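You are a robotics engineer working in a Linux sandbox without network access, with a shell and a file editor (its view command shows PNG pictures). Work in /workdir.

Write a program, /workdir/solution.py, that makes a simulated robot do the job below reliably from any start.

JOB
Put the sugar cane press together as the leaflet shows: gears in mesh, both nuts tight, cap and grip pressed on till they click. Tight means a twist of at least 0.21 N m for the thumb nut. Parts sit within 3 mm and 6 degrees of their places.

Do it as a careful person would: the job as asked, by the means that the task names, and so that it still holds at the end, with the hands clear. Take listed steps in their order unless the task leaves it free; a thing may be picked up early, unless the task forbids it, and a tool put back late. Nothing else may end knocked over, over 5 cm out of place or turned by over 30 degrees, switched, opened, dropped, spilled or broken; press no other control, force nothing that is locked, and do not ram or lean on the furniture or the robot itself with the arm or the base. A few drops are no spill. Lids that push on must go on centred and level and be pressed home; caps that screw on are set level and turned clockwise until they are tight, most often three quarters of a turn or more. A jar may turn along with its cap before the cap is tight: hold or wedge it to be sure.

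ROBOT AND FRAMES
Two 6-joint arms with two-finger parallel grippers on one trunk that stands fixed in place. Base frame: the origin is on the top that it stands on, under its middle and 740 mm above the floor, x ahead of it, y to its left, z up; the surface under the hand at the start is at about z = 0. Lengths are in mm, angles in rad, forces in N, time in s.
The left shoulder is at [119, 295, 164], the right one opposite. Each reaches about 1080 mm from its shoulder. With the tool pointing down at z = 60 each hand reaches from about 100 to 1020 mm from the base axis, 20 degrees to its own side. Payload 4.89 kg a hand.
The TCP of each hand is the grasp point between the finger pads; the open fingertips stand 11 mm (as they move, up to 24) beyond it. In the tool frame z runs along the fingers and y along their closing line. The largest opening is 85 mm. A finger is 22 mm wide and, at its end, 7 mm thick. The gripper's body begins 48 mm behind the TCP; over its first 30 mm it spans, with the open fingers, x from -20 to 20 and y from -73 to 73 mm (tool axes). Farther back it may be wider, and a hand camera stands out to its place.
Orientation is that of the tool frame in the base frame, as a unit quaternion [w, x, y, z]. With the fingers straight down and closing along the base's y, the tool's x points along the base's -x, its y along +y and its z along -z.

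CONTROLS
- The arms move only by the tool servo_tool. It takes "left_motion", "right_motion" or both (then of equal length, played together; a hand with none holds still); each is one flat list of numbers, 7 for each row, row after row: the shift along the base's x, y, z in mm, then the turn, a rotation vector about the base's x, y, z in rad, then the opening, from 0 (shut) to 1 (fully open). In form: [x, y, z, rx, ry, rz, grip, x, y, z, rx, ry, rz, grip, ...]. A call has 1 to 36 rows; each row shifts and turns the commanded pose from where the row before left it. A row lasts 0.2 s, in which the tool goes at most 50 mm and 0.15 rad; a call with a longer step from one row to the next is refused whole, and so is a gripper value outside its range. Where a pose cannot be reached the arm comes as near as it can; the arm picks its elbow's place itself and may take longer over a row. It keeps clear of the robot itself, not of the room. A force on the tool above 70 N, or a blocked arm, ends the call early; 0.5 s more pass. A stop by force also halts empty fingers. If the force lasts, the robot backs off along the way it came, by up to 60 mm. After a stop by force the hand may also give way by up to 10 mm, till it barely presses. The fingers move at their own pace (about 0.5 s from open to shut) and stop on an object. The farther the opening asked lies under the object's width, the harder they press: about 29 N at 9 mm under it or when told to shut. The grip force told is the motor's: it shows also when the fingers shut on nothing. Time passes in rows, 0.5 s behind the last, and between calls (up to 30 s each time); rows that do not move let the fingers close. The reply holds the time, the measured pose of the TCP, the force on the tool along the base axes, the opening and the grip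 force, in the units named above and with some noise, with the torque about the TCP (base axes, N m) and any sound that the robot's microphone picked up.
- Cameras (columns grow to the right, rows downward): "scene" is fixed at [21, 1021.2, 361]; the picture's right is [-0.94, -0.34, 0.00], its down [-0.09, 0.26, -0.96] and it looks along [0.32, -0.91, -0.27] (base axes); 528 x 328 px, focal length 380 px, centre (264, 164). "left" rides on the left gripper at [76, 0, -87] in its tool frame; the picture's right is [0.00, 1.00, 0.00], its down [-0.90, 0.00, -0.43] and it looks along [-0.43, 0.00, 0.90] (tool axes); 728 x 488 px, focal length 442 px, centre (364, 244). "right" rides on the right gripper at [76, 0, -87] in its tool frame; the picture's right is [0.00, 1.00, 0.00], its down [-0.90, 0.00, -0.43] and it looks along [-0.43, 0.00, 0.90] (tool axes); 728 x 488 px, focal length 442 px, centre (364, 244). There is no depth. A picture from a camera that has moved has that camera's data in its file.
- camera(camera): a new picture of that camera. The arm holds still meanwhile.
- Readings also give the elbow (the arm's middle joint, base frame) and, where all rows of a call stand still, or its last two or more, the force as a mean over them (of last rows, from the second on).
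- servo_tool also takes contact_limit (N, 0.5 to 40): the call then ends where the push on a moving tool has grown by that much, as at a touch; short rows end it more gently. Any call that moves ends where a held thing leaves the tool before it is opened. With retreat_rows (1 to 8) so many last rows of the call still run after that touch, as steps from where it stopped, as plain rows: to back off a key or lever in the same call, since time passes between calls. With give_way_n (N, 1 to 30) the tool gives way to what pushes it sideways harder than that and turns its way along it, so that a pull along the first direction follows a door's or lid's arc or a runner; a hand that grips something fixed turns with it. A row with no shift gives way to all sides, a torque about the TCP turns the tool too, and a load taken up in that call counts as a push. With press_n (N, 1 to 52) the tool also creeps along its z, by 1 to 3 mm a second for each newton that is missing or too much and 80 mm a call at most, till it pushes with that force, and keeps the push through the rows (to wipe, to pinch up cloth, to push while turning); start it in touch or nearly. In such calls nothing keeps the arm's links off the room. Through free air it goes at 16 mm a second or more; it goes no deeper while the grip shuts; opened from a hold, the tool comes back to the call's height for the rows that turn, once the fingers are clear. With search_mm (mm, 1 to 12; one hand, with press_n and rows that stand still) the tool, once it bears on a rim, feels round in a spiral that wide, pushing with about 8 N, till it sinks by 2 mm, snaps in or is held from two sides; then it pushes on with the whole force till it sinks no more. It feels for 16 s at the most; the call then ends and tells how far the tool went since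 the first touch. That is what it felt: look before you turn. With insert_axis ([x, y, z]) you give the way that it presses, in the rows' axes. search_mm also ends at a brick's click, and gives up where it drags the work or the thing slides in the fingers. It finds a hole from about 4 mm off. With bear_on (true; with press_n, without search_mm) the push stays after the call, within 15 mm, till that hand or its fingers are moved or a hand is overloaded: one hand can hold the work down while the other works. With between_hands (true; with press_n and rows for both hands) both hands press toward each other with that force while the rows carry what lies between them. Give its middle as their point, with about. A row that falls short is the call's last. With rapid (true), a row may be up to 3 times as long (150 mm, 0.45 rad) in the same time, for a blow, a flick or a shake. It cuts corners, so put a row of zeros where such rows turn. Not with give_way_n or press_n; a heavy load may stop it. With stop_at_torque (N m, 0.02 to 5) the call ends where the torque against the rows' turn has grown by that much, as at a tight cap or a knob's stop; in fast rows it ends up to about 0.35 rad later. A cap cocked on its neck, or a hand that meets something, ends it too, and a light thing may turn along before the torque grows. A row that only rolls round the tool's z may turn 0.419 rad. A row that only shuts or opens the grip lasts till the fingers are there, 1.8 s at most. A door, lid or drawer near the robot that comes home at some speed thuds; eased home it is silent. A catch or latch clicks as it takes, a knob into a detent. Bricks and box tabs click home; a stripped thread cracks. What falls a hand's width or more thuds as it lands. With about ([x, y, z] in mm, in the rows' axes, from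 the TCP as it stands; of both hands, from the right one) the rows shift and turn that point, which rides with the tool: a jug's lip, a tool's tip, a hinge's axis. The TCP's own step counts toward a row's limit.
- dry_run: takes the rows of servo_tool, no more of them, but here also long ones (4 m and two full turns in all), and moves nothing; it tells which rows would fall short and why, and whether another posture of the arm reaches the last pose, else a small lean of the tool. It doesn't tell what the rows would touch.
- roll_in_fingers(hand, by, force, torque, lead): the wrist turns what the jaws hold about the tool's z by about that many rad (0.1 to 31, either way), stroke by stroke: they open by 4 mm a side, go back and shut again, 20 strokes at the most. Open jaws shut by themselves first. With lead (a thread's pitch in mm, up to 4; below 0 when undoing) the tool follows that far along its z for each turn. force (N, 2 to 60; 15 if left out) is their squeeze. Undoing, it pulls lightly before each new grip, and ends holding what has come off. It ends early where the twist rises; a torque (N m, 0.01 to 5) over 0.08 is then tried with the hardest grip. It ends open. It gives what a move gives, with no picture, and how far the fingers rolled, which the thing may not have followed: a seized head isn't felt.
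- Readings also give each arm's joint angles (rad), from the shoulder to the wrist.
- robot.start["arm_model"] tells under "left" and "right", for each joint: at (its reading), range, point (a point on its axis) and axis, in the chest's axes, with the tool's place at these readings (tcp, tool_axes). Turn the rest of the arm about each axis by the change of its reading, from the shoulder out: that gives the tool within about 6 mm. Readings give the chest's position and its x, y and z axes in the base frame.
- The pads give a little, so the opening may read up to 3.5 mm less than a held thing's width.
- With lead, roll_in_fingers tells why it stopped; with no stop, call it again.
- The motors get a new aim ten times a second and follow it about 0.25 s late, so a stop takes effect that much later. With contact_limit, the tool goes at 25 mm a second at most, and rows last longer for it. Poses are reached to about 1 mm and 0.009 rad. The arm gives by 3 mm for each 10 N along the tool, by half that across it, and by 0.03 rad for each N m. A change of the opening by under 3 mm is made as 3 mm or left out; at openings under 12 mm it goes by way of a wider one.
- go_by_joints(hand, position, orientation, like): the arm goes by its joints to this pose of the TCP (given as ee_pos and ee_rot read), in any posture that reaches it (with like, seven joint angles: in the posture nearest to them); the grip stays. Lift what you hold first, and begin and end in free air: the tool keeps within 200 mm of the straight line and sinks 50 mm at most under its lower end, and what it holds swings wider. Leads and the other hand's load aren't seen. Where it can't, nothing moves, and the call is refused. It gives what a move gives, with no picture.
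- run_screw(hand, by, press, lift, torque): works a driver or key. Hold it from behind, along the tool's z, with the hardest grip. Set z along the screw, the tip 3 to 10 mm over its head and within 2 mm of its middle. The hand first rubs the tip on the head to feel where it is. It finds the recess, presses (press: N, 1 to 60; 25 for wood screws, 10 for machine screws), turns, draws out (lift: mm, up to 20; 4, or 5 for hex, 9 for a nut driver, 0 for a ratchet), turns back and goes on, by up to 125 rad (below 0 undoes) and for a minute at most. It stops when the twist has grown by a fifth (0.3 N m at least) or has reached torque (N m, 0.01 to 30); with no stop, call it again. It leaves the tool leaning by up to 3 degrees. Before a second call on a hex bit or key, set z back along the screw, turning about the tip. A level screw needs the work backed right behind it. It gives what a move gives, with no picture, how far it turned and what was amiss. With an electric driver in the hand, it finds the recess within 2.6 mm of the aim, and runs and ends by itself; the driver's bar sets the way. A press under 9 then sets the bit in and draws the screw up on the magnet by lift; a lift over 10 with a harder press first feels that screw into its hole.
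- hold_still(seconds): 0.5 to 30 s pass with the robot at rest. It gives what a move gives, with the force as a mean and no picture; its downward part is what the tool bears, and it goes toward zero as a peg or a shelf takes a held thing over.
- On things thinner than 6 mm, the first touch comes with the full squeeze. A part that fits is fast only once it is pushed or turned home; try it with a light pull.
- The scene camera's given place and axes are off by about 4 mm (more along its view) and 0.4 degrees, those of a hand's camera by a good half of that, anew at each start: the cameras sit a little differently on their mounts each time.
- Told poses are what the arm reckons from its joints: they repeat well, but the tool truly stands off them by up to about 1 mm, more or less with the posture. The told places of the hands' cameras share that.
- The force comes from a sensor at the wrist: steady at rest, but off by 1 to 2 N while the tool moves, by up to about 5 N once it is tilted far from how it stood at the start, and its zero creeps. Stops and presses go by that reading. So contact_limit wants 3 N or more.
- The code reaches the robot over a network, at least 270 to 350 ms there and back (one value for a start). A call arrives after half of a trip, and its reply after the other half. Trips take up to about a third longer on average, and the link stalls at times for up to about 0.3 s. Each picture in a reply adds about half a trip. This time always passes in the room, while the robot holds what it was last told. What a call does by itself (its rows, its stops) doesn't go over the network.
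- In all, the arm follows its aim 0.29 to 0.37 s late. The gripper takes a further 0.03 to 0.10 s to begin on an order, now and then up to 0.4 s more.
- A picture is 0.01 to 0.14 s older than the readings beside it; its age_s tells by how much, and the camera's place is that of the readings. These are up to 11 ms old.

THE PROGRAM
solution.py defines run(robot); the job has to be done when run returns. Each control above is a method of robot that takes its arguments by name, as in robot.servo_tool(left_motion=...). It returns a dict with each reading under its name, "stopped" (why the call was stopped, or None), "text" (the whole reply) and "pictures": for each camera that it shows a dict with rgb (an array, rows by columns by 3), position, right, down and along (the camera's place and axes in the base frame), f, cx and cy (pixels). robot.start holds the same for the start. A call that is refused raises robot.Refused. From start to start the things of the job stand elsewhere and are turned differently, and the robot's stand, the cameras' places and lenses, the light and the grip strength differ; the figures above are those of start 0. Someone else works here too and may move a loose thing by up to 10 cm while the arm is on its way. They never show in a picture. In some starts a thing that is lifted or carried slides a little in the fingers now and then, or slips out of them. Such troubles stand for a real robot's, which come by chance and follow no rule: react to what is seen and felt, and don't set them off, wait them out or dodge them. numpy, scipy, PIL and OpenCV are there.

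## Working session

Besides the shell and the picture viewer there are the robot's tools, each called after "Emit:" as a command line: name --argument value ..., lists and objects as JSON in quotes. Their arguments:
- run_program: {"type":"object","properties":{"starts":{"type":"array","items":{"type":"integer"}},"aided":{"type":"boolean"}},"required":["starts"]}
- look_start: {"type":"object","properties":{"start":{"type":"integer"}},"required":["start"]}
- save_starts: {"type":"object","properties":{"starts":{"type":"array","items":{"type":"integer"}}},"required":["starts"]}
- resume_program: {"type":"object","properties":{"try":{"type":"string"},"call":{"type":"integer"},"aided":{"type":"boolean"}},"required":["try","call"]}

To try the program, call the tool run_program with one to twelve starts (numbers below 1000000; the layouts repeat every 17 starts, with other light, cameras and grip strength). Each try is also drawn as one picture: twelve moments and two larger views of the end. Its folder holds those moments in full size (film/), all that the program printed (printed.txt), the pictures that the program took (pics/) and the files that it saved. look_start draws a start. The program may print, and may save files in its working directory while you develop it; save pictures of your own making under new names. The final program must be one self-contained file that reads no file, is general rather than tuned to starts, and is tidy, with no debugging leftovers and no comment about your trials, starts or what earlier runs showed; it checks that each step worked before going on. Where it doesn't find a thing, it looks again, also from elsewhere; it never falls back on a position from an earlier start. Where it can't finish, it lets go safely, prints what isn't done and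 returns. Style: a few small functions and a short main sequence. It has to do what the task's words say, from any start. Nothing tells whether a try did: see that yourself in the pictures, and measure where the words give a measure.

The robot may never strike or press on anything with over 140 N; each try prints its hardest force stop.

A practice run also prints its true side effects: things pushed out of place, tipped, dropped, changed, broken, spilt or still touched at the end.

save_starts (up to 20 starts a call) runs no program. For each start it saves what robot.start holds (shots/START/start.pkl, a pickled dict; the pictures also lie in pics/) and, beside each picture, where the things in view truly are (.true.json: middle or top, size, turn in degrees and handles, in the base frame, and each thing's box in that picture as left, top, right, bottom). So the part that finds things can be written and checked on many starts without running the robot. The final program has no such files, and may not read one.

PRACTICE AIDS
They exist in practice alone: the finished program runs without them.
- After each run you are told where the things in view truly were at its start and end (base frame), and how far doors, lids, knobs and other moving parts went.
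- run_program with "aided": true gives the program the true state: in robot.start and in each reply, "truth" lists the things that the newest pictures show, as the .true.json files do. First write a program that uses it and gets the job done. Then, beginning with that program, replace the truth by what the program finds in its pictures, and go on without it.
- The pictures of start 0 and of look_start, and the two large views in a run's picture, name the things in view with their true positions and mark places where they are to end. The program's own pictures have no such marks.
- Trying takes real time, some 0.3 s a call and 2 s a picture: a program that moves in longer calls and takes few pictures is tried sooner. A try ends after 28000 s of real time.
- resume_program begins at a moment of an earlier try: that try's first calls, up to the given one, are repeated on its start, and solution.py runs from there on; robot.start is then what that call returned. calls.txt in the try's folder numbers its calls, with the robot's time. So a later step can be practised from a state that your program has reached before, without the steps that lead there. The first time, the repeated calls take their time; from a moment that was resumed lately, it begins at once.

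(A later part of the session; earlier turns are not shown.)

```bash
cd /workdir && ls && wc -l src/* dev/*.py
```

```text
dev
pics
runs
shots
solution.py
src
start0
  168 src/a_geometry.py
  101 src/b_parts.py
  279 src/c_vision.py
  127 src/d_arms.py
  135 src/e_bench.py
  152 src/f_handling.py
   72 src/g_steps.py
   10 dev/build.py
   41 dev/c1.py
   13 dev/collect.py
    9 dev/d1.py
   13 dev/data.py
    8 dev/draw.py
   40 dev/explib.py
   27 dev/layouts.py
   12 dev/m1.py
   40 dev/m2.py
   18 dev/main1.py
   76 dev/measure.py
   11 dev/offline.py
   69 dev/spy.py
   49 dev/survey_prog.py
   30 dev/t.py
   17 dev/t2.py
   49 dev/tools.py
 1566 total
```

```bash
cd /workdir && cat src/a_geometry.py src/b_parts.py
```

```text
"""Assemble the sugar cane press in the order of its leaflet.

Lengths are in mm and angles in rad; a pose is a 4 x 4 matrix in the robot's base frame.
"""
import itertools
from dataclasses import dataclass
from functools import cached_property, lru_cache

import cv2
import numpy as np
from scipy.optimize import least_squares
from scipy.spatial import cKDTree
from scipy.spatial.transform import Rotation

X, Y, Z = np.eye(3)
PI = np.pi


class Trouble(Exception):
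    """A step did not work; it may be tried again."""


# ---------------------------------------------------------------- geometry

def unit(v):
    return v / np.linalg.norm(v, axis=-1, keepdims=True)


def pose(position=(0, 0, 0), turn=(0, 0, 0)):
    T = np.eye(4)
    T[:3, :3] = turn if np.ndim(turn) == 2 else Rotation.from_rotvec(turn).as_matrix()
    T[:3, 3] = position
    return T


def at(x=0.0, y=0.0, z=0.0, yaw=0.0):
    return pose((x, y, z), yaw * Z)


def inverse(T):
    return pose(-T[:3, 3] @ T[:3, :3], T[:3, :3].T)


def apply(T, points):
    return np.asarray(points, float) @ T[:3, :3].T + T[:3, 3]


def yaw_of(T, axis=0):
    return np.arctan2(T[1, axis], T[0, axis])


def wrap(angle, period=2 * PI):
    return (angle + period / 2) % period - period / 2


def turn_between(A, B):
    return Rotation.from_matrix(B[:3, :3] @ A[:3, :3].T).as_rotvec()


def gap(A, B):
    return np.linalg.norm(A[:3, 3] - B[:3, 3])


def corners_of(x0, x1, y0, y1, z0, z1):
    return np.array([(x, y, z) for x in (x0, x1) for y in (y0, y1) for z in (z0, z1)])


def polar(radius, angle):
    return np.c_[radius * np.cos(angle), radius * np.sin(angle)]


def circle(r, x=0.0, y=0.0):
    return polar(r, np.linspace(0, 2 * PI, 16 + 4 * int(r), endpoint=False)) + (x, y)


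def hexagon(across_flats):
    return polar(across_flats / np.sqrt(3), PI / 6 + np.arange(6) * PI / 3)


def box(x0, x1, y0, y1):
    return np.array([(x0, y0), (x1, y0), (x1, y1), (x0, y1)], float)


class Prism:
    """A counter-clockwise outline drawn out from z0 to z1; a bore if it is hollow."""

    def __init__(self, corners, z0, z1, hollow=False):
        self.corners, self.z0, self.z1, self.hollow = corners, z0, z1, hollow
        sides = np.roll(corners, -1, 0) - corners
        counts = np.ceil(np.linalg.norm(sides, axis=1) / 2).astype(int)
        self.normals = unit(sides)[:, ::-1] * (1, -1)
        self.rim = np.vstack([a + np.outer(np.arange(n) + 0.5, d / n) for a, d, n in zip(corners, sides, counts)])
        self.along = np.repeat(unit(sides), counts, axis=0)
        self.outward = self.along[:, ::-1] * ((-1, 1) if hollow else (1, -1))

    def outline_from(self, eye):
        """Points on the upright edges that bound it as seen from eye."""
        facing = ((eye[:2] - self.corners) * self.normals).sum(1) > 0
        corners = [] if self.hollow else self.corners[facing != np.roll(facing, 1)]
        return np.array([(*c, z) for c in corners for z in np.arange(self.z0 + 1, self.z1 - 0.5, 2.0)]).reshape(-1, 3)


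def bore(corners, z0, z1):
    return Prism(corners, z0, z1, hollow=True)


def raised(flat, z):
    return np.c_[flat, np.full(len(flat), float(z))]


class Shape:
    """The solid model of a kind of part, standing on z = 0 as it does in the press."""
    GRAIN = 0.15

    def __init__(self, colour, period, *prisms):
        self.colour, self.period, self.prisms = colour, period, prisms
        solid = np.vstack([raised(p.corners, z) for p in prisms if not p.hollow for z in (p.z0, p.z1)])
        self.low, self.high = solid.min(0), solid.max(0)
        self.middle = (self.low + self.high) / 2
        self.levels = np.unique([(p.z0, p.z1) for p in prisms])
        self.layers = np.zeros((len(self.levels), *np.int32((self.high - self.low)[1::-1] / self.GRAIN + 2)), np.uint8)
        for p in prisms:
            for k in np.flatnonzero((self.levels >= p.z0) & (self.levels < p.z1)):
                cv2.fillPoly(self.layers[k], [np.int32((p.corners - self.low[:2]) / self.GRAIN + 0.5)], int(not p.hollow))

    def holds(self, points):
        solid = ((points > self.low) & (points < self.high)).all(-1)
        x, y = np.int32((points[solid, :2] - self.low[:2]) / self.GRAIN + 0.5).T
        solid[solid] = self.layers[np.searchsorted(self.levels, points[solid, 2]) - 1, y, x]
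        return solid

    @cached_property
    def rims(self):
        """Points and directions of its sharp level edges."""
        found = []
        for p in self.prisms:
            for z, up in ((p.z0, -0.35), (p.z1, 0.35)):
                inside, above, beside = (self.holds(raised(p.rim + side * p.outward, z + rise))
                                         for side, rise in ((-0.35, -up), (-0.35, up), (0.35, -up)))
                found.append(np.c_[raised(p.rim, z), raised(p.along, 0)][inside & ~above & ~beside])
        return np.hsplit(np.vstack(found), 2)

    @cached_property
    def skin(self):
        """Points spread over its walls and tops."""
        grid = np.mgrid[self.low[0]:self.high[0]:6, self.low[1]:self.high[1]:6].reshape(2, -1).T
        tops = [raised(grid, z)[self.holds(raised(grid, z - 0.1)) & ~self.holds(raised(grid, z + 0.1))] for z in self.levels]
        walls = [raised(p.rim[::2], z) for p in self.prisms if not p.hollow
                 for z in np.linspace(p.z0, p.z1, 2 + int(p.z1 - p.z0) // 6)]
        return np.vstack(tops + walls)

    def hides(self, points, eye):
        """Which of the points it hides from eye, all in its own frame."""
        rays = unit(eye - points) + 1e-9
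        ends = np.sort([(self.low - points) / rays, (self.high - points) / rays], axis=0)
        near, far = np.maximum(ends[0].max(1), 0.8), ends[1].min(1)
        hidden = far > near
        steps = near[hidden, None] + (far - near)[hidden, None] * np.linspace(0.02, 1, 40) ** 2
        hidden[hidden] = self.holds(points[hidden, None] + steps[..., None] * rays[hidden, None]).any(1)
        return hidden

    def edges_from(self, eye):
        """Points and directions of the edges that can be seen from eye."""
        upright = np.vstack([p.outline_from(eye) for p in self.prisms])
        points, along = np.vstack([self.rims[0], upright]), np.vstack([self.rims[1], np.tile(Z, (len(upright), 1))])
        aside = unit(np.cross(along, eye - points))
        seen = ~self.hides(points + 0.35 * aside, eye) | ~self.hides(points - 0.35 * aside, eye)
        return points[seen], along[seen]


# ---------------------------------------------------------------- the parts

AXES = (-48.0, 0.0, 48.0)       # roller axes along the base
RODS = (-118.0, 118.0)          # tie rods along the base
POCKETS = (-75.0, 0.0, 75.0)    # holes along the roller holder
THROW = 103.0                   # from the crank's hub to its pin


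def gear_outline():
    radii, flanks = np.array([19, 23.3, 27.3, 27.3, 23.3, 19]), np.array([-2.9, -2.4, -1, 1, 2.4, 2.9])
    return polar(np.tile(radii, 12), (np.arange(12)[:, None] * PI / 6 + flanks / radii).ravel())


def crank_outline():
    return np.vstack([polar(15, np.linspace(1.54, 2 * PI - 1.54, 20)),
                      polar(12, np.linspace(-1.54, 1.54, 16)) + (THROW, 0)])


def roller(hex_top, *stub):
    return Shape("grey", PI / 3, Prism(circle(7), 0, 12), Prism(circle(22.8), 12, 83), Prism(circle(21.6), 83, 84),
                 Prism(circle(7), 84, 100), Prism(hexagon(10.4), 100, hex_top - 1),
                 Prism(hexagon(8.3), hex_top - 1, hex_top), *stub)


SHAPES = {
    "post": Shape("black", 0, Prism(circle(77), 0, 60), Prism(circle(62), 60, 228)),
    "leaflet": Shape("paper", 2 * PI, *[Prism(box(z / 2, 195, -212, 212), z, z + 38) for z in range(0, 265, 38)]),
    "base": Shape("red", PI, Prism(box(-138.5, 138.5, -35.5, 35.5), 0, 29.3),
                  *[p for x in AXES for p in (Prism(circle(11.5, x), 29, 44.3), bore(circle(7.5, x), 30, 45))],
                  *[Prism(circle(4, x), 29, 144) for x in RODS]),
    "holder": Shape("wood", PI, Prism(box(-110, 110, -32, 32), 0, 20), *[bore(circle(7.6, x), 2, 20) for x in POCKETS]),
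    "rack": Shape("wood", 2 * PI, Prism(box(-110, 110, -28, 28), 0, 8),
                  *[Prism(box(x - 4.5, x + 4.5, -21, 21), 8, 17) for x in (-85, -35)]),
    "pan": Shape("grey", 2 * PI, Prism(box(-88, 88, -29.2, 29.2), 0, 14.5), Prism(box(-13, 13, -62, -27), 0, 11.5),
                 bore(box(-85.5, 85.5, -26.7, 26.7), 2, 15), bore(box(-10.5, 10.5, -63, -26), 2, 15),
                 *[bore(circle(12.8, x), 0, 2) for x in AXES]),
    "side roller": roller(116),
    "drive roller": roller(125, Prism(circle(4), 125, 133), Prism(circle(3.2), 133, 134)),
    "spacer": Shape("grey", 0, Prism(circle(10), 0, 89), bore(circle(5.6), 0, 89)),
    "plate": Shape("red", PI, Prism(box(-135, 135, -25, 25), 0, 10),
                   *[bore(circle(10.8, x), 0, 10) for x in AXES], *[bore(circle(4.6, x), 0, 10) for x in RODS]),
    "bushing": Shape("brass", 0, Prism(circle(10.1), 0, 10), Prism(circle(14.5), 10, 14), bore(circle(7.7), 0, 14)),
    "washer": Shape("grey", 0, Prism(circle(12), 0, 2), bore(circle(4.7), 0, 2)),
    "nut": Shape("black", 0, Prism(circle(13.8), 0, 13), Prism(circle(13.1), 13, 14), bore(circle(4.3), 0, 14)),
    "gear": Shape("grey", PI / 3, Prism(gear_outline(), 0, 14), bore(hexagon(11.3), 0, 14)),
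    "crank": Shape("red", 2 * PI, Prism(crank_outline(), 0, 10), Prism(circle(4.8, THROW), 10, 40),
                   bore(hexagon(11.3), 0, 10)),
    "cap": Shape("black", 0, Prism(circle(10.3), 0, 13), Prism(circle(7.5), 13, 16), bore(circle(4.3), 0, 10)),
    "grip": Shape("wood", 0, Prism(circle(12.5), 0, 59), Prism(circle(9.5), 59, 62), bore(circle(5.4), 0, 31)),
}


def resting(kind, tilt=0.0, height=0.0):
    """The pose in which a part rests, tilted about its y, with its middle over the origin."""
    shape, T = SHAPES[kind], pose(turn=tilt * Y)
    return pose((*-apply(T, shape.middle)[:2], height - apply(T, shape.skin)[:, 2].min())) @ T


@dataclass(eq=False)
class Thing:
    kind: str
    pose: np.ndarray

    @property
    def shape(self):
        return SHAPES[self.kind]

    @property
    def middle(self):
        return apply(self.pose, self.shape.middle)

    @property
    def skin(self):
        return apply(self.pose, self.shape.skin)

    @property
    def upright(self):
        return self.pose[2, 2] > 0.98


@lru_cache(maxsize=None)
def hand_boxes(opening):
    """The hand as rows of x0, x1, y0, y1, z0, z1 in the tool frame: fingers first, then what is behind them."""
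    h, tip = opening / 2, tip_reach(opening)
    finger = [(-11, 11, h, h + 7.5, tip - 6, tip), (-11.5, 11.5, h, h + 14, tip - 42, tip - 6),
              (-19, 19, h, min(h + 38, 74), -49, tip - 42)]
    mirrored = [(x0, x1, -y1, -y0, z0, z1) for x0, x1, y0, y1, z0, z1 in finger]
    return np.array(finger + mirrored + [(-19, 19, -74, 74, -100, -49), (-57, 0, -19, 19, -122, -82),
                                         (0, 101, -15, 15, -128, -82)])


@lru_cache(maxsize=None)
def finger_shape(opening):
    return Shape("black", 0, *[Prism(box(*b[:4]), *b[4:]) for b in hand_boxes(opening)[:6]])


def tip_reach(opening):
    """How far the fingertips stand beyond the TCP."""
    return np.sqrt(57.05 ** 2 - (opening / 2 - 5) ** 2) - 32.5
```

```bash
cd /workdir && cat src/c_vision.py
```

```text
# ---------------------------------------------------------------- seeing

def ramp(value, zero, one):
    return np.clip((value - zero) / (one - zero), 0, 1)


class View:
    """One picture of a hand's camera."""

    def __init__(self, picture, hand):
        self.hand, self.opening = hand, round(hand.opening)
        self.focal, self.centre = picture["f"], np.array([picture["cx"], picture["cy"]]) - 0.5
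        axes = np.column_stack([picture[axis] for axis in ("right", "down", "along")])
        self.told = pose(picture["position"], Rotation.from_matrix(axes).as_matrix())
        self.image = cv2.GaussianBlur(picture["rgb"].astype(np.float32), (0, 0), 0.8)
        self.size = np.array(self.image.shape[1::-1])

    @property
    def camera(self):
        return self.told @ self.hand.correction

    @property
    def tool(self):
        return self.told @ inverse(self.hand.mount)

    def project(self, points, camera=None):
        seen = apply(inverse(self.camera if camera is None else camera), points)
        return self.centre + self.focal * seen[..., :2] / np.maximum(seen[..., 2:], 1)

    def shows(self, pixels, margin=4):
        return ((pixels > margin) & (pixels < self.size - margin)).all(-1)

    @cached_property
    def colours(self):
        """How surely each pixel has each of the parts' colours, judged against the blue of the table."""
        red, green, blue = np.moveaxis(np.log(self.image + 8), 2, 0)
        table = blue - red > np.percentile(blue - red, 75)
        a, b, light = (v - np.median(v[table]) for v in (red - green, blue - green, green))
        grey = np.maximum(ramp(a - b, 0.14, 0.26), ramp(light, 0.35, 0.5)) * ramp(a - b, 0.85, 0.55)
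        maps = {"red": ramp(a + b, 0.25, 0.55), "wood": ramp(a - b, 0.6, 0.9) * ramp(abs(a + b + 0.03), 0.4, 0.2),
                "brass": ramp(b, -0.15, -0.35) * ramp(a + b, 0.0, -0.15), "grey": grey,
                "black": grey * ramp(light, 0.1, -0.25), "paper": grey * ramp(light, -0.3, 0.0)}
        return {name: np.uint8(255 * sure) for name, sure in maps.items()}

    @cached_property
    def open_ground(self):
        """Where the fingers don't cover the picture."""
        mask = np.full(self.image.shape[:2], 255, np.uint8)
        for b in hand_boxes(self.opening)[:6]:
            cv2.fillConvexPoly(mask, cv2.convexHull(np.int32(self.project(apply(self.tool, corners_of(*b))))), 0)
        return cv2.erode(mask, np.ones((25, 25), np.uint8))

    @cached_property
    def edge_maps(self):
        """How clearly an edge runs through each pixel, for eight directions of its normal."""
        smooth = cv2.GaussianBlur(np.log(self.image + 30), (0, 0), 0.7)
        du, dv = (cv2.Sobel(smooth, cv2.CV_32F, *d, scale=1 / 8) for d in ((1, 0), (0, 1)))
        slopes = [np.linalg.norm(np.float32(c) * du + np.float32(s) * dv, axis=2)
                  for c, s in polar(1, np.arange(8) * PI / 8)]
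        excess = [np.maximum(slopes[k] - slopes[k - 4] - 0.004, 0) for k in range(8)]
        return np.array([np.uint8(255 * e / (e + 0.035)) for e in excess])

    def cells(self, pixels):
        return tuple(np.moveaxis(np.clip(np.rint(pixels).astype(int), 0, self.size - 1), -1, 0)[::-1])

    def brightness(self, points):
        return np.log(self.image[self.cells(self.project(points))].mean())

    def support(self, pixels, normals):
        direction = np.rint(np.arctan2(normals[:, 1], normals[:, 0]) * 8 / PI).astype(int) % 8
        return self.edge_maps[(direction, *self.cells(pixels))] / 255

    def nearest_edges(self, pixels, normals, reach):
        """The edge found along each normal within reach, and a weight for it."""
        offsets = np.arange(-reach - 1, reach + 1.1, 0.5)
        line = np.float32(pixels[:, None] + offsets[:, None] * normals[:, None])
        profile = cv2.remap(self.image, line[..., 0], line[..., 1], cv2.INTER_CUBIC, borderMode=cv2.BORDER_REPLICATE)
        slope = np.linalg.norm(profile[:, 2:] - profile[:, :-2], axis=2) / (profile.mean((1, 2))[:, None] + 30)
        before, here, after = slope[:, :-2], slope[:, 1:-1], slope[:, 2:]
        peaks = ((here >= after) & (here > before)) * here * np.exp(-0.5 * (offsets[2:-2] / reach) ** 2)
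        best = np.arange(len(pixels)), peaks.argmax(1)
        fine = 0.25 * (before - after)[best] / np.minimum((before - 2 * here + after)[best], -1e-6)
        found = offsets[2:-2][best[1]] + np.clip(fine, -0.5, 0.5)
        return pixels + found[:, None] * normals, ramp(peaks[best], 0.015, 0.12)

    def edges_of(self, thing, others=()):
        """The edge points of a thing that this view should show, in its frame, and their normals in the picture."""
        eye = self.camera[:3, 3]
        local, along = thing.shape.edges_from(apply(inverse(thing.pose), eye))
        points = apply(thing.pose, local)
        seen = self.shows(self.project(points))
        for shape, T in [(finger_shape(self.opening), self.tool)] + [(t.shape, t.pose) for t in others]:
            seen[seen] = ~shape.hides(apply(inverse(T), points[seen]), apply(inverse(T), eye))
        run = self.project(apply(thing.pose, local + 0.1 * along)) - self.project(points)
        return local[seen], unit(run[seen] + 1e-9)[:, ::-1] * (1, -1)


def neighbours(thing, others):
    return [t for t in others if t is not thing
            and np.linalg.norm(t.middle - thing.middle) < 90 + np.linalg.norm(t.shape.middle - t.shape.low)]


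def evidence(thing, views, others=()):
    """For every edge point of the thing in these views, how clearly the edge is there."""
    sights = [(view, *view.edges_of(thing, others)) for view in views]
    return np.concatenate([[0]] + [view.support(view.project(apply(thing.pose, p)), n) for view, p, n in sights])


def sweep(thing, views, frame, shift, turn, others=()):
    """The pose with the clearest edges among shifts in the frame's xy plane and turns about its z."""
    step = 1.5 * min(np.linalg.norm(v.camera[:3, 3] - thing.middle) / v.focal for v in views)
    line = np.linspace(-shift, shift, 2 * int(shift / step) + 1) * (shift >= step)
    shifts = np.array(np.meshgrid(line, line)).reshape(2, -1).T @ frame[:3, :2].T
    arm = np.linalg.norm(apply(inverse(frame), thing.skin)[:, :2], axis=1).max()
    count = min(int(turn * arm / step / 1.5), 8)
    best = -np.inf, thing.pose
    for angle in np.linspace(-turn, turn, 2 * count + 1) * (count > 0):
        turned = Thing(thing.kind, frame @ at(yaw=angle) @ inverse(frame) @ thing.pose)
        total, number = np.zeros(len(shifts)), 1
        for view in views:
            points, normals = view.edges_of(turned, others)
            some = slice(None, None, 1 + len(points) // 300)
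            pixels = view.project(apply(turned.pose, points[some]) + shifts[:, None])
            total, number = total + view.support(pixels, normals[some]).sum(1), number + len(points[some])
        best = max(best, (total.max() / number, pose(shifts[total.argmax()]) @ turned.pose), key=lambda b: b[0])
    return best[1]


def align(thing, views, frame, doubt, others=(), reaches=(3, 2, 1.5)):
    """Pull a thing's edges onto those of the pictures.

    doubt tells how far it may shift along and turn about the frame's axes; six more numbers free the camera too.
    Returns the thing's pose and the camera's change.
    """
    doubt = np.r_[doubt, np.zeros(12 - len(doubt))]
    free, back = doubt > 0, inverse(frame) @ thing.pose

    def poses(scaled):
        change = np.zeros(12)
        change[free] = scaled * doubt[free]
        return frame @ pose(change[:3], change[3:6]) @ back, pose(change[6:9], change[9:])

    def misfit(scaled):
        T, camera = poses(scaled)
        return np.concatenate([0.5 * scaled] + [w * ((v.project(apply(T, p), v.camera @ camera) - found) * n).sum(1)
                                                for v, p, n, found, w in matches])

    scaled = np.zeros(free.sum())
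    for reach in reaches:
        T, camera = poses(scaled)
        sights = [(view, *view.edges_of(Thing(thing.kind, T), others)) for view in views]
        matches = [(v, p, n, *v.nearest_edges(v.project(apply(T, p), v.camera @ camera), n, reach))
                   for v, p, n in sights if len(p)]
        scaled = least_squares(misfit, scaled, loss="soft_l1", f_scale=reach / 6, max_nfev=12).x
    return poses(scaled)


def locate(thing, views, others=(), shift=0.0, turn=0.0, rise=0.0):
    """Fit a thing that rests on something level. Returns it at its better pose, and how clearly it is there."""
    others = neighbours(thing, others)
    turn = turn if thing.shape.period or not thing.upright else 0.0
    found = Thing(thing.kind, sweep(thing, views, pose(thing.middle), shift, turn, others))
    found.pose = align(found, views, pose(found.middle), (3, 3, rise, 0, 0, 0.1 * (turn > 0)), others)[0]
    return found, evidence(found, views, others).mean()


def best_views(views, point, count=4):
    """The views that show a point from nearest."""
    def shown(view):
        pixel = view.project(point)
        return view.shows(pixel, 30) and view.open_ground[view.cells(pixel)]

    return sorted(filter(shown, views), key=lambda v: np.linalg.norm(v.camera[:3, 3] - point))[:count]


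CELL, CORNER, CELLS = 2.0, np.array([-80.0, -760.0]), (470, 780)


def overhead(views, colour, height):
    """A map of the table, in rows along x and columns along y, of where the views agree on a colour at this height."""
    total, weights = 0.0, 1e-6
    for view in views:
        lens = np.array([[view.focal, 0, view.centre[0]], [0, view.focal, view.centre[1]], [0, 0, 1]])
        cells = np.array([[0, CELL, CORNER[0]], [CELL, 0, CORNER[1]], [0, 0, height], [0, 0, 1]])
        sure, seen = (cv2.warpPerspective(image, lens @ inverse(view.camera)[:3] @ cells, CELLS[::-1],
                                          flags=cv2.INTER_LINEAR | cv2.WARP_INVERSE_MAP)
                      for image in (view.colours[colour], view.open_ground))
        x, y, z = (*(c + CELL * k for c, k in zip(CORNER, np.ogrid[:CELLS[0], :CELLS[1]])), height)
        ex, ey, ez = view.camera[:3, 3]
        weight = np.float32((1 + ((x - ex) ** 2 + (y - ey) ** 2) / (z - ez) ** 2) ** -2) * seen
        total, weights = total + weight * sure, weights + weight
    return total / weights / 255


def footprint(kind, rest):
    """The height of a resting part's widest cut, and that cut less its surroundings as a filter."""
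    shape = SHAPES[kind]
    skin = apply(rest, shape.skin)
    half = int(np.linalg.norm(skin[:, :2], axis=1).max() / CELL * 1.1) + 6
    grid = (np.indices((2 * half + 1,) * 2).reshape(2, -1).T - half) * CELL
    heights = np.arange(skin[:, 2].max() - 0.7, skin[:, 2].min(), -1.0)
    cuts = np.array([shape.holds(apply(inverse(rest), np.c_[grid, np.full(len(grid), z)])) for z in heights])
    widest = np.argmax(cuts.sum(1) >= 0.93 * cuts.sum(1).max())
    cut = np.float32(cuts[widest].reshape(2 * half + 1, -1))
    ring = cv2.dilate(cut, cv2.getStructuringElement(cv2.MORPH_ELLIPSE, (7 + half // 12 * 2,) * 2)) - cut
    return heights[widest], cut / cut.sum() - ring / ring.sum()


def blobs(kind, rest, views, count):
    """Likely places of a part at rest like this, each with how well its colour fills them."""
    height, mask = footprint(kind, rest)
    chart = overhead(views, SHAPES[kind].colour, height)
    period = SHAPES[kind].period if abs(rest[2, 2]) > 0.9 else 2 * PI
    yaws = np.arange(0, PI, 12 / len(mask)) if period >= PI else np.zeros(1)
    for half in (0, PI) if period > PI else (0,):
        scores, turns = np.zeros_like(chart), np.zeros_like(chart)
        for yaw in half + yaws:
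            spin = cv2.getRotationMatrix2D((len(mask) // 2,) * 2, np.degrees(yaw), 1)
            score = cv2.filter2D(chart, -1, cv2.warpAffine(mask, spin, mask.shape))
            turns[score > scores], scores = yaw, np.maximum(score, scores)
        peaks = np.argwhere((scores > 0.25) & (scores == cv2.dilate(scores, np.ones((15, 15)))))
        for peak in sorted(map(tuple, peaks), key=lambda p: -scores[p])[:count]:
            yield Thing(kind, at(*(CORNER + CELL * np.array(peak)), 0, turns[peak]) @ rest), scores[peak]


def overlaps(thing, others):
    """Whether a thing would stand inside one of the others."""
    for other in neighbours(thing, others):
        for a, b in ((thing, other), (other, thing)):
            inside = apply(inverse(b.pose), np.vstack([a.skin, a.middle]))
            if ((inside > b.shape.low + 1) & (inside < b.shape.high - 1)).all(1).mean() > 0.25 and b.kind != "rack":
                return True
    return False


def find(kind, rests, views, known, count=1):
    """The count clearest parts of a kind that are none of the known things."""
    candidates = [blob for rest in rests for blob in blobs(kind, rest, views, count + 8) if not overlaps(blob[0], known)]
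    rated, found = [], []
    for thing, filled in sorted(candidates, key=lambda blob: -blob[1])[:2 * count + 5]:
        near = best_views(views, thing.middle)
        if near:
            turn = PI / 12 if kind == "gear" else 0.0 if thing.upright and thing.shape.period < 2 else 0.1
            thing, clear = locate(thing, near, known, shift=5, turn=turn)
            rated.append((filled * clear, thing))
    for rating, thing in sorted(rated, key=lambda r: -r[0]):
        if rating > 0.15 and len(found) < count and not overlaps(thing, found):
            found.append(thing)
    return found


def find_leaflet(views):
    """The leaflet, by the bright lower edge of its page."""
    paper = cv2.blur(overhead(views, "paper", 0), (int(420 / CELL), 5))
    row, column = np.unravel_index(np.argmax((paper[6:] - paper[:-6])[:420]), (420, CELLS[1]))
    return Thing("leaflet", at(*(CORNER + CELL * np.array([row + 3, column]))))


def find_rollers(rests, views, known, count, with_drive):
    """The rollers; the drive roller is the one whose shaft is clearly longer."""
    def longer(roller):
        near, others = best_views(views, roller.middle, 5), neighbours(roller, known)
        drive, side = (evidence(Thing(kind, roller.pose), near, others) - 0.3 for kind in ("drive roller", "side roller"))
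        return drive.sum() - side.sum()

    rollers = find("side roller", rests, views, known, count)
    if rollers and with_drive and (len(rollers) == count or max(map(longer, rollers)) > 0):
        max(rollers, key=longer).kind = "drive roller"
    return rollers


def darker_end_first(grip, views):
    """A lying grip's pose, turned so that it begins at the darker end, which has the hole."""
    top = grip.shape.high[0] * Z
    halves = [apply(grip.pose, np.outer(31 + side * np.arange(4, 17, 2), Z)) + top for side in (-1, 1)]
    first, second = (sum(view.brightness(half) for view in best_views(views, grip.middle)) for half in halves)
    return grip.pose if first < second else pose(grip.middle, PI * Z) @ pose(-grip.middle) @ grip.pose
```

```bash
cd /workdir && cat src/d_arms.py src/e_bench.py
```

```text
# ---------------------------------------------------------------- the arms

DOWN = pose(turn=PI * Y)
STROKE = 85.0
WRIST, SIDESTEP, KNUCKLE, UPPER_ARM, FOREARM = 242.0, 134.0, 100.0, 425.0, 392.0


class Hand:
    """One arm with its gripper, its camera and the part that it holds (posed in the tool frame)."""

    def __init__(self, robot, name):
        self.robot, self.name, self.side = robot, name, 1 if name == "left" else -1
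        self.shoulder = np.add(robot.start["chest position"], robot.start["arm_model"][name]["point"][0])
        self.reading, self.grip, self.load = robot.start, 1.0, None
        self.correction, self.mounts, self.base = np.eye(4), [], None

    def read(self, what):
        return np.array(self.reading[f"{self.name}_{what}"])

    @property
    def tool(self):
        return pose(self.read("ee_pos"), Rotation.from_quat(np.roll(self.read("ee_rot"), -1)).as_matrix())

    @property
    def opening(self):
        return float(self.read("opening"))

    @property
    def mount(self):
        mean = np.mean(self.mounts, axis=0)
        return pose(mean[:3, 3], Rotation.from_matrix(mean[:3, :3]).as_matrix())

    @property
    def held(self):
        return Thing(self.load.kind, self.tool @ self.load.pose)

    def look(self):
        view = View(self.robot.camera(camera=self.name)["pictures"][self.name], self)
        self.mounts.append(inverse(self.tool) @ view.told)
        return view

    def roll_axes(self, wrist, z):
        """The normal of the arm's plane, and the tool's x and y when the last joint is at zero."""
        x, y, _ = wrist - self.shoulder
        bearing = np.arctan2(y, x) + self.side * np.arcsin(min(1.0, SIDESTEP / np.hypot(x, y)))
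        normal = np.array([-np.sin(bearing), np.cos(bearing), 0])
        outward = unit(np.cross(z, normal))
        return normal, -outward, np.cross(outward, z)

    def posture(self, tool):
        """The wrist's radius and bearing from the shoulder, the tool's height, its lean and its roll."""
        z = tool[:3, 2]
        wrist = tool[:3, 3] - WRIST * z
        _, x0, y0 = self.roll_axes(wrist, z)
        x, y, _ = wrist - self.shoulder
        return np.array([np.hypot(x, y), np.arctan2(y, x), tool[2, 3], *z[:2], np.arctan2(tool[:3, 0] @ y0, tool[:3, 0] @ x0)])

    def tool_at(self, posture):
        radius, bearing, height, zx, zy, roll = posture
        z = np.array([zx, zy, -np.sqrt(1 - zx ** 2 - zy ** 2)])
        wrist = np.r_[self.shoulder[:2] + polar(radius, bearing)[0], height - WRIST * z[2]]
        return pose(wrist + WRIST * z, np.column_stack([*self.roll_axes(wrist, z)[1:], z])) @ at(yaw=roll)

    def links(self, tool):
        """The arm as rods (end, end, radius), or None where the tool is out of its easy reach."""
        z = tool[:3, 2]
        wrist = tool[:3, 3] - WRIST * z
        radius, *_, roll = self.posture(tool)
        normal, x0, _ = self.roll_axes(wrist, z)
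        inward, knuckle = -self.side * normal, wrist + KNUCKLE * x0
        span = knuckle - SIDESTEP * inward - self.shoulder
        length = np.linalg.norm(span)
        if radius < 275 or abs(roll) > 2.9 or abs(z @ normal) > 0.8 or not 165 < length < 790:
            return None
        lift = np.arccos((UPPER_ARM ** 2 + length ** 2 - FOREARM ** 2) / (2 * UPPER_ARM * length))
        elbow = self.shoulder + Rotation.from_rotvec(-lift * normal).apply(span * UPPER_ARM / length)
        housing = self.shoulder + SIDESTEP * inward
        return [(self.shoulder, housing + 10 * inward, 62), (housing, elbow + SIDESTEP * inward, 55),
                (elbow, self.shoulder + span, 45), (self.shoulder + span, knuckle, 50), (knuckle, wrist, 50),
                (wrist, tool[:3, 3] - 135 * z, 42)]

    def path(self, *stops):
        """Poses through the stops that swing round the shoulder, in steps that the arm takes in a row."""
        poses = [stops[0]]
        for start, end in zip(stops, stops[1:]):
            a, b = self.posture(start), self.posture(end)
            for count in itertools.count(1 + int(gap(start, end) / 45)):
                leg = [self.tool_at(p) for p in np.linspace(a, b, count + 1)]
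                if all(gap(A, B) < 45 and np.linalg.norm(turn_between(A, B)) < 0.14 for A, B in zip(leg, leg[1:])):
                    break
            poses += leg[1:]
        return poses

    def motion(self, poses):
        rows = [(*(B[:3, 3] - A[:3, 3]), *turn_between(A, B), self.grip) for A, B in zip(poses, poses[1:])]
        return {f"{self.name}_motion": np.ravel(rows).tolist()}

    def reaches(self, poses):
        some = poses[:-1:1 + len(poses) // 30] + poses[-1:]
        return "every row is in reach" in self.robot.dry_run(**self.motion(some))["text"]

    def follow(self, poses, **options):
        """Move through the poses, the first being the present one. Returns why the move was stopped, if it was."""
        poses = poses + poses[-1:]
        for k in range(0, len(poses) - 1, 36):
            self.reading = self.robot.servo_tool(**self.motion(poses[k:k + 37]), **options)
            if self.reading["stopped"]:
                return self.reading["stopped"]

    def move(self, tool, **options):
        return self.follow(self.path(self.tool, tool), **options)

    def rise(self, by, **options):
        return self.move(at(z=by) @ self.tool, **options)

    def settle(self, tool, tips=((0, 0, 0),)):
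        """Come as near to a pose as the arm can, judged by how far off sideways these points of the tool frame are."""
        for attempt in range(6):
            if np.abs(apply(tool, tips) - apply(self.tool, tips))[:, :2].max() < 0.25 + 0.05 * attempt and gap(tool, self.tool) < 1:
                return
            self.move(tool, contact_limit=8)

    def open_to(self, width):
        self.grip = float(np.clip(width / STROKE, 0, 1))
        self.follow([self.tool] * 2)


# ---------------------------------------------------------------- the bench

# Where the left hand looks at the table from, as x, y, z and pitch; mirrored for the right hand.
LOOKOUTS = ((450, 330, 395, 0.3), (300, 290, 395, 0.3), (290, 300, 230, 0.9), (260, 70, 230, 0.9),
            (300, 60, 395, 0.3), (450, 60, 395, 0.3), (605, 100, 395, 0.3), (605, 380, 395, 0.3))
STOCK = {"plate": 1, "holder": 1, "rack": 1, "pan": 1, "crank": 1, "side roller": 3, "gear": 3, "spacer": 2,
         "washer": 2, "grip": 1, "bushing": 3, "cap": 1, "nut": 2}
# How the parts may lie about, as tilt and height of the support.
RESTS = {"side roller": [(0, 0), (PI / 2, 0)], "spacer": [(0, 8), (0, 0), (PI / 2, 0)], "washer": [(0, 17), (0, 0)],
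         "grip": [(PI / 2, 0), (0, 0)]}


def room(hand, tool, opening, obstacles, load=None):
    """How far the fingers, the rest of the hand with its load, and the arm stay from the obstacles and the table."""
    links = hand.links(tool)
    if links is None:
        return np.zeros(3)
    boxes = hand_boxes(round(opening))
    if load:
        boxes = np.vstack([boxes, np.ravel([load.skin.min(0), load.skin.max(0)], order="F")])
    low, high = boxes[:, ::2], boxes[:, 1::2]
    local = apply(inverse(tool), obstacles)
    local = local[((local > low.min(0) - 30) & (local < high.max(0) + 30)).all(1), None]
    gaps = np.linalg.norm(local - np.clip(local, low, high), axis=2).min(0, initial=30)
    heights = tool[2, 3] + np.minimum(low * tool[2, :3], high * tool[2, :3]).sum(1)
    tall = obstacles[(obstacles[:, 2] > 40) & (np.hypot(*(obstacles - hand.shoulder).T[:2]) > 90)]
    arm = [np.linalg.norm(tall - a - np.outer(np.clip((tall - a) @ (b - a) / ((b - a) @ (b - a)), 0, 1), b - a),
                          axis=1).min(initial=200) - radius for a, b, radius in links]
    return np.array([gaps[[0, 1, 3, 4]].min(), np.delete(np.minimum(gaps, heights), [0, 1, 3, 4]).min(), min(arm)])


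class Bench:
    """The two hands and what is known to stand on the table."""

    def __init__(self, robot):
        self.robot, self.hands = robot, [Hand(robot, "left"), Hand(robot, "right")]
        self.fixed = [Thing("post", at(*place[:2])) for place in [np.zeros(2)] + [hand.shoulder for hand in self.hands]]
        self.built, self.loose = [], []

    @property
    def things(self):
        return self.fixed + self.built + self.loose

    def obstacles(self, but=None):
        return np.vstack([thing.skin for thing in self.things if thing is not but])

    def route(self, hand, start, end):
        """The lowest way up, across and down that leaves good room."""
        obstacles, ways = self.obstacles(), []
        for height in np.unique(np.maximum((0, 120, 170, 220, 270, 330, 400), max(start[2, 3], end[2, 3]))):
            above = [at(z=height - T[2, 3]) @ T for T in (start, end)]
            least = min(room(hand, T, hand.opening, obstacles, hand.load).min() for T in hand.path(*above))
            ways.append((min(least, 22), -height, above))
            if least >= 22:
                break
        return hand.path(start, *max(ways, key=lambda way: way[:2])[2], end)

    def travel(self, hand, tool):
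        stopped = hand.follow(self.route(hand, hand.tool, tool))
        if stopped or gap(hand.tool, tool) > 6:
            raise Trouble(f"the {hand.name} hand did not get where it was sent ({stopped or 'out of reach'})")

    def park(self, hand):
        rest = at(520, 430 * hand.side, 430) @ DOWN
        if gap(hand.tool, rest) > 10:
            self.travel(hand, rest)

    def use(self, hand):
        """Clear the way for a hand."""
        for other in self.hands:
            if other is not hand:
                self.park(other)

    def look_from(self, hand, tool):
        self.travel(hand, tool)
        return hand.look()

    def survey(self, shift=0.0):
        """Pictures of the whole table from both hands."""
        views = []
        for hand in self.hands:
            self.use(hand)
            hand.open_to(STROKE)
            for x, y, z, pitch in LOOKOUTS:
                views.append(self.look_from(hand, pose((x, (y + shift) * hand.side, z), pitch * Y) @ DOWN))
        return views

    def take_stock(self, views):
        """Find everything that isn't built in yet."""
        self.loose = []
        built = [thing.kind for thing in self.built]
        for kind, count in STOCK.items():
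            rests = [resting(kind, *rest) for rest in RESTS.get(kind, [(0, 0)])]
            count -= sum(kind.split()[-1] in name for name in built)
            if count and kind == "side roller":
                self.loose += find_rollers(rests, views, self.things, count, "drive roller" not in built)
            elif count:
                self.loose += find(kind, rests, views, self.things, count)
        for thing in self.loose:
            if thing.kind == "grip" and not thing.upright:
                thing.pose = darker_end_first(thing, views)

    def calibrate(self, hand, views):
        """Learn how a hand's camera truly sits, and where this arm finds the base, by looking at it from all sides."""
        self.use(hand)
        far = best_views([view for view in views if view.hand is hand], self.built[0].middle, 2)
        base = locate(self.built[0], far, shift=6, turn=0.03)[0]
        close = [self.look_from(hand, base.pose @ at(z=z, yaw=yaw) @ DOWN)
                 for z, yaw in ((230, 0), (230, PI / 2), (230, PI), (110, PI / 2))]
        hand.base, hand.correction = align(base, close + far, base.pose, (3, 3, 0, 0, 0, 0.02, 3, 3, 3, 0.01, 0.01, 0.01),
                                           reaches=(8, 6, 4, 3, 2, 1.5))
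        self.built[0].pose = hand.base
        if evidence(self.built[0], close).mean() < 0.45:
            raise Trouble("the base was not seen clearly")
        return close

    def get_bearings(self):
        for hand in self.hands:
            hand.rise(430 - hand.tool[2, 3])
        for hand in sorted(self.hands, key=lambda hand: -hand.side * hand.tool[1, 3]):
            self.park(hand)
        views = self.survey()
        self.fixed.append(find_leaflet(views))
        plate = find("plate", [np.eye(4)], views, self.fixed)
        self.built = find("base", [np.eye(4)], views, self.fixed + plate)
        if not self.built:
            raise Trouble("the base was not found")
        if self.built[0].pose[1, 0] > 0:
            self.built[0].pose = self.built[0].pose @ at(yaw=PI)
        self.take_stock(views)
        for hand in self.hands[::-1]:
            views += self.calibrate(hand, views)
        self.take_stock(views)
```

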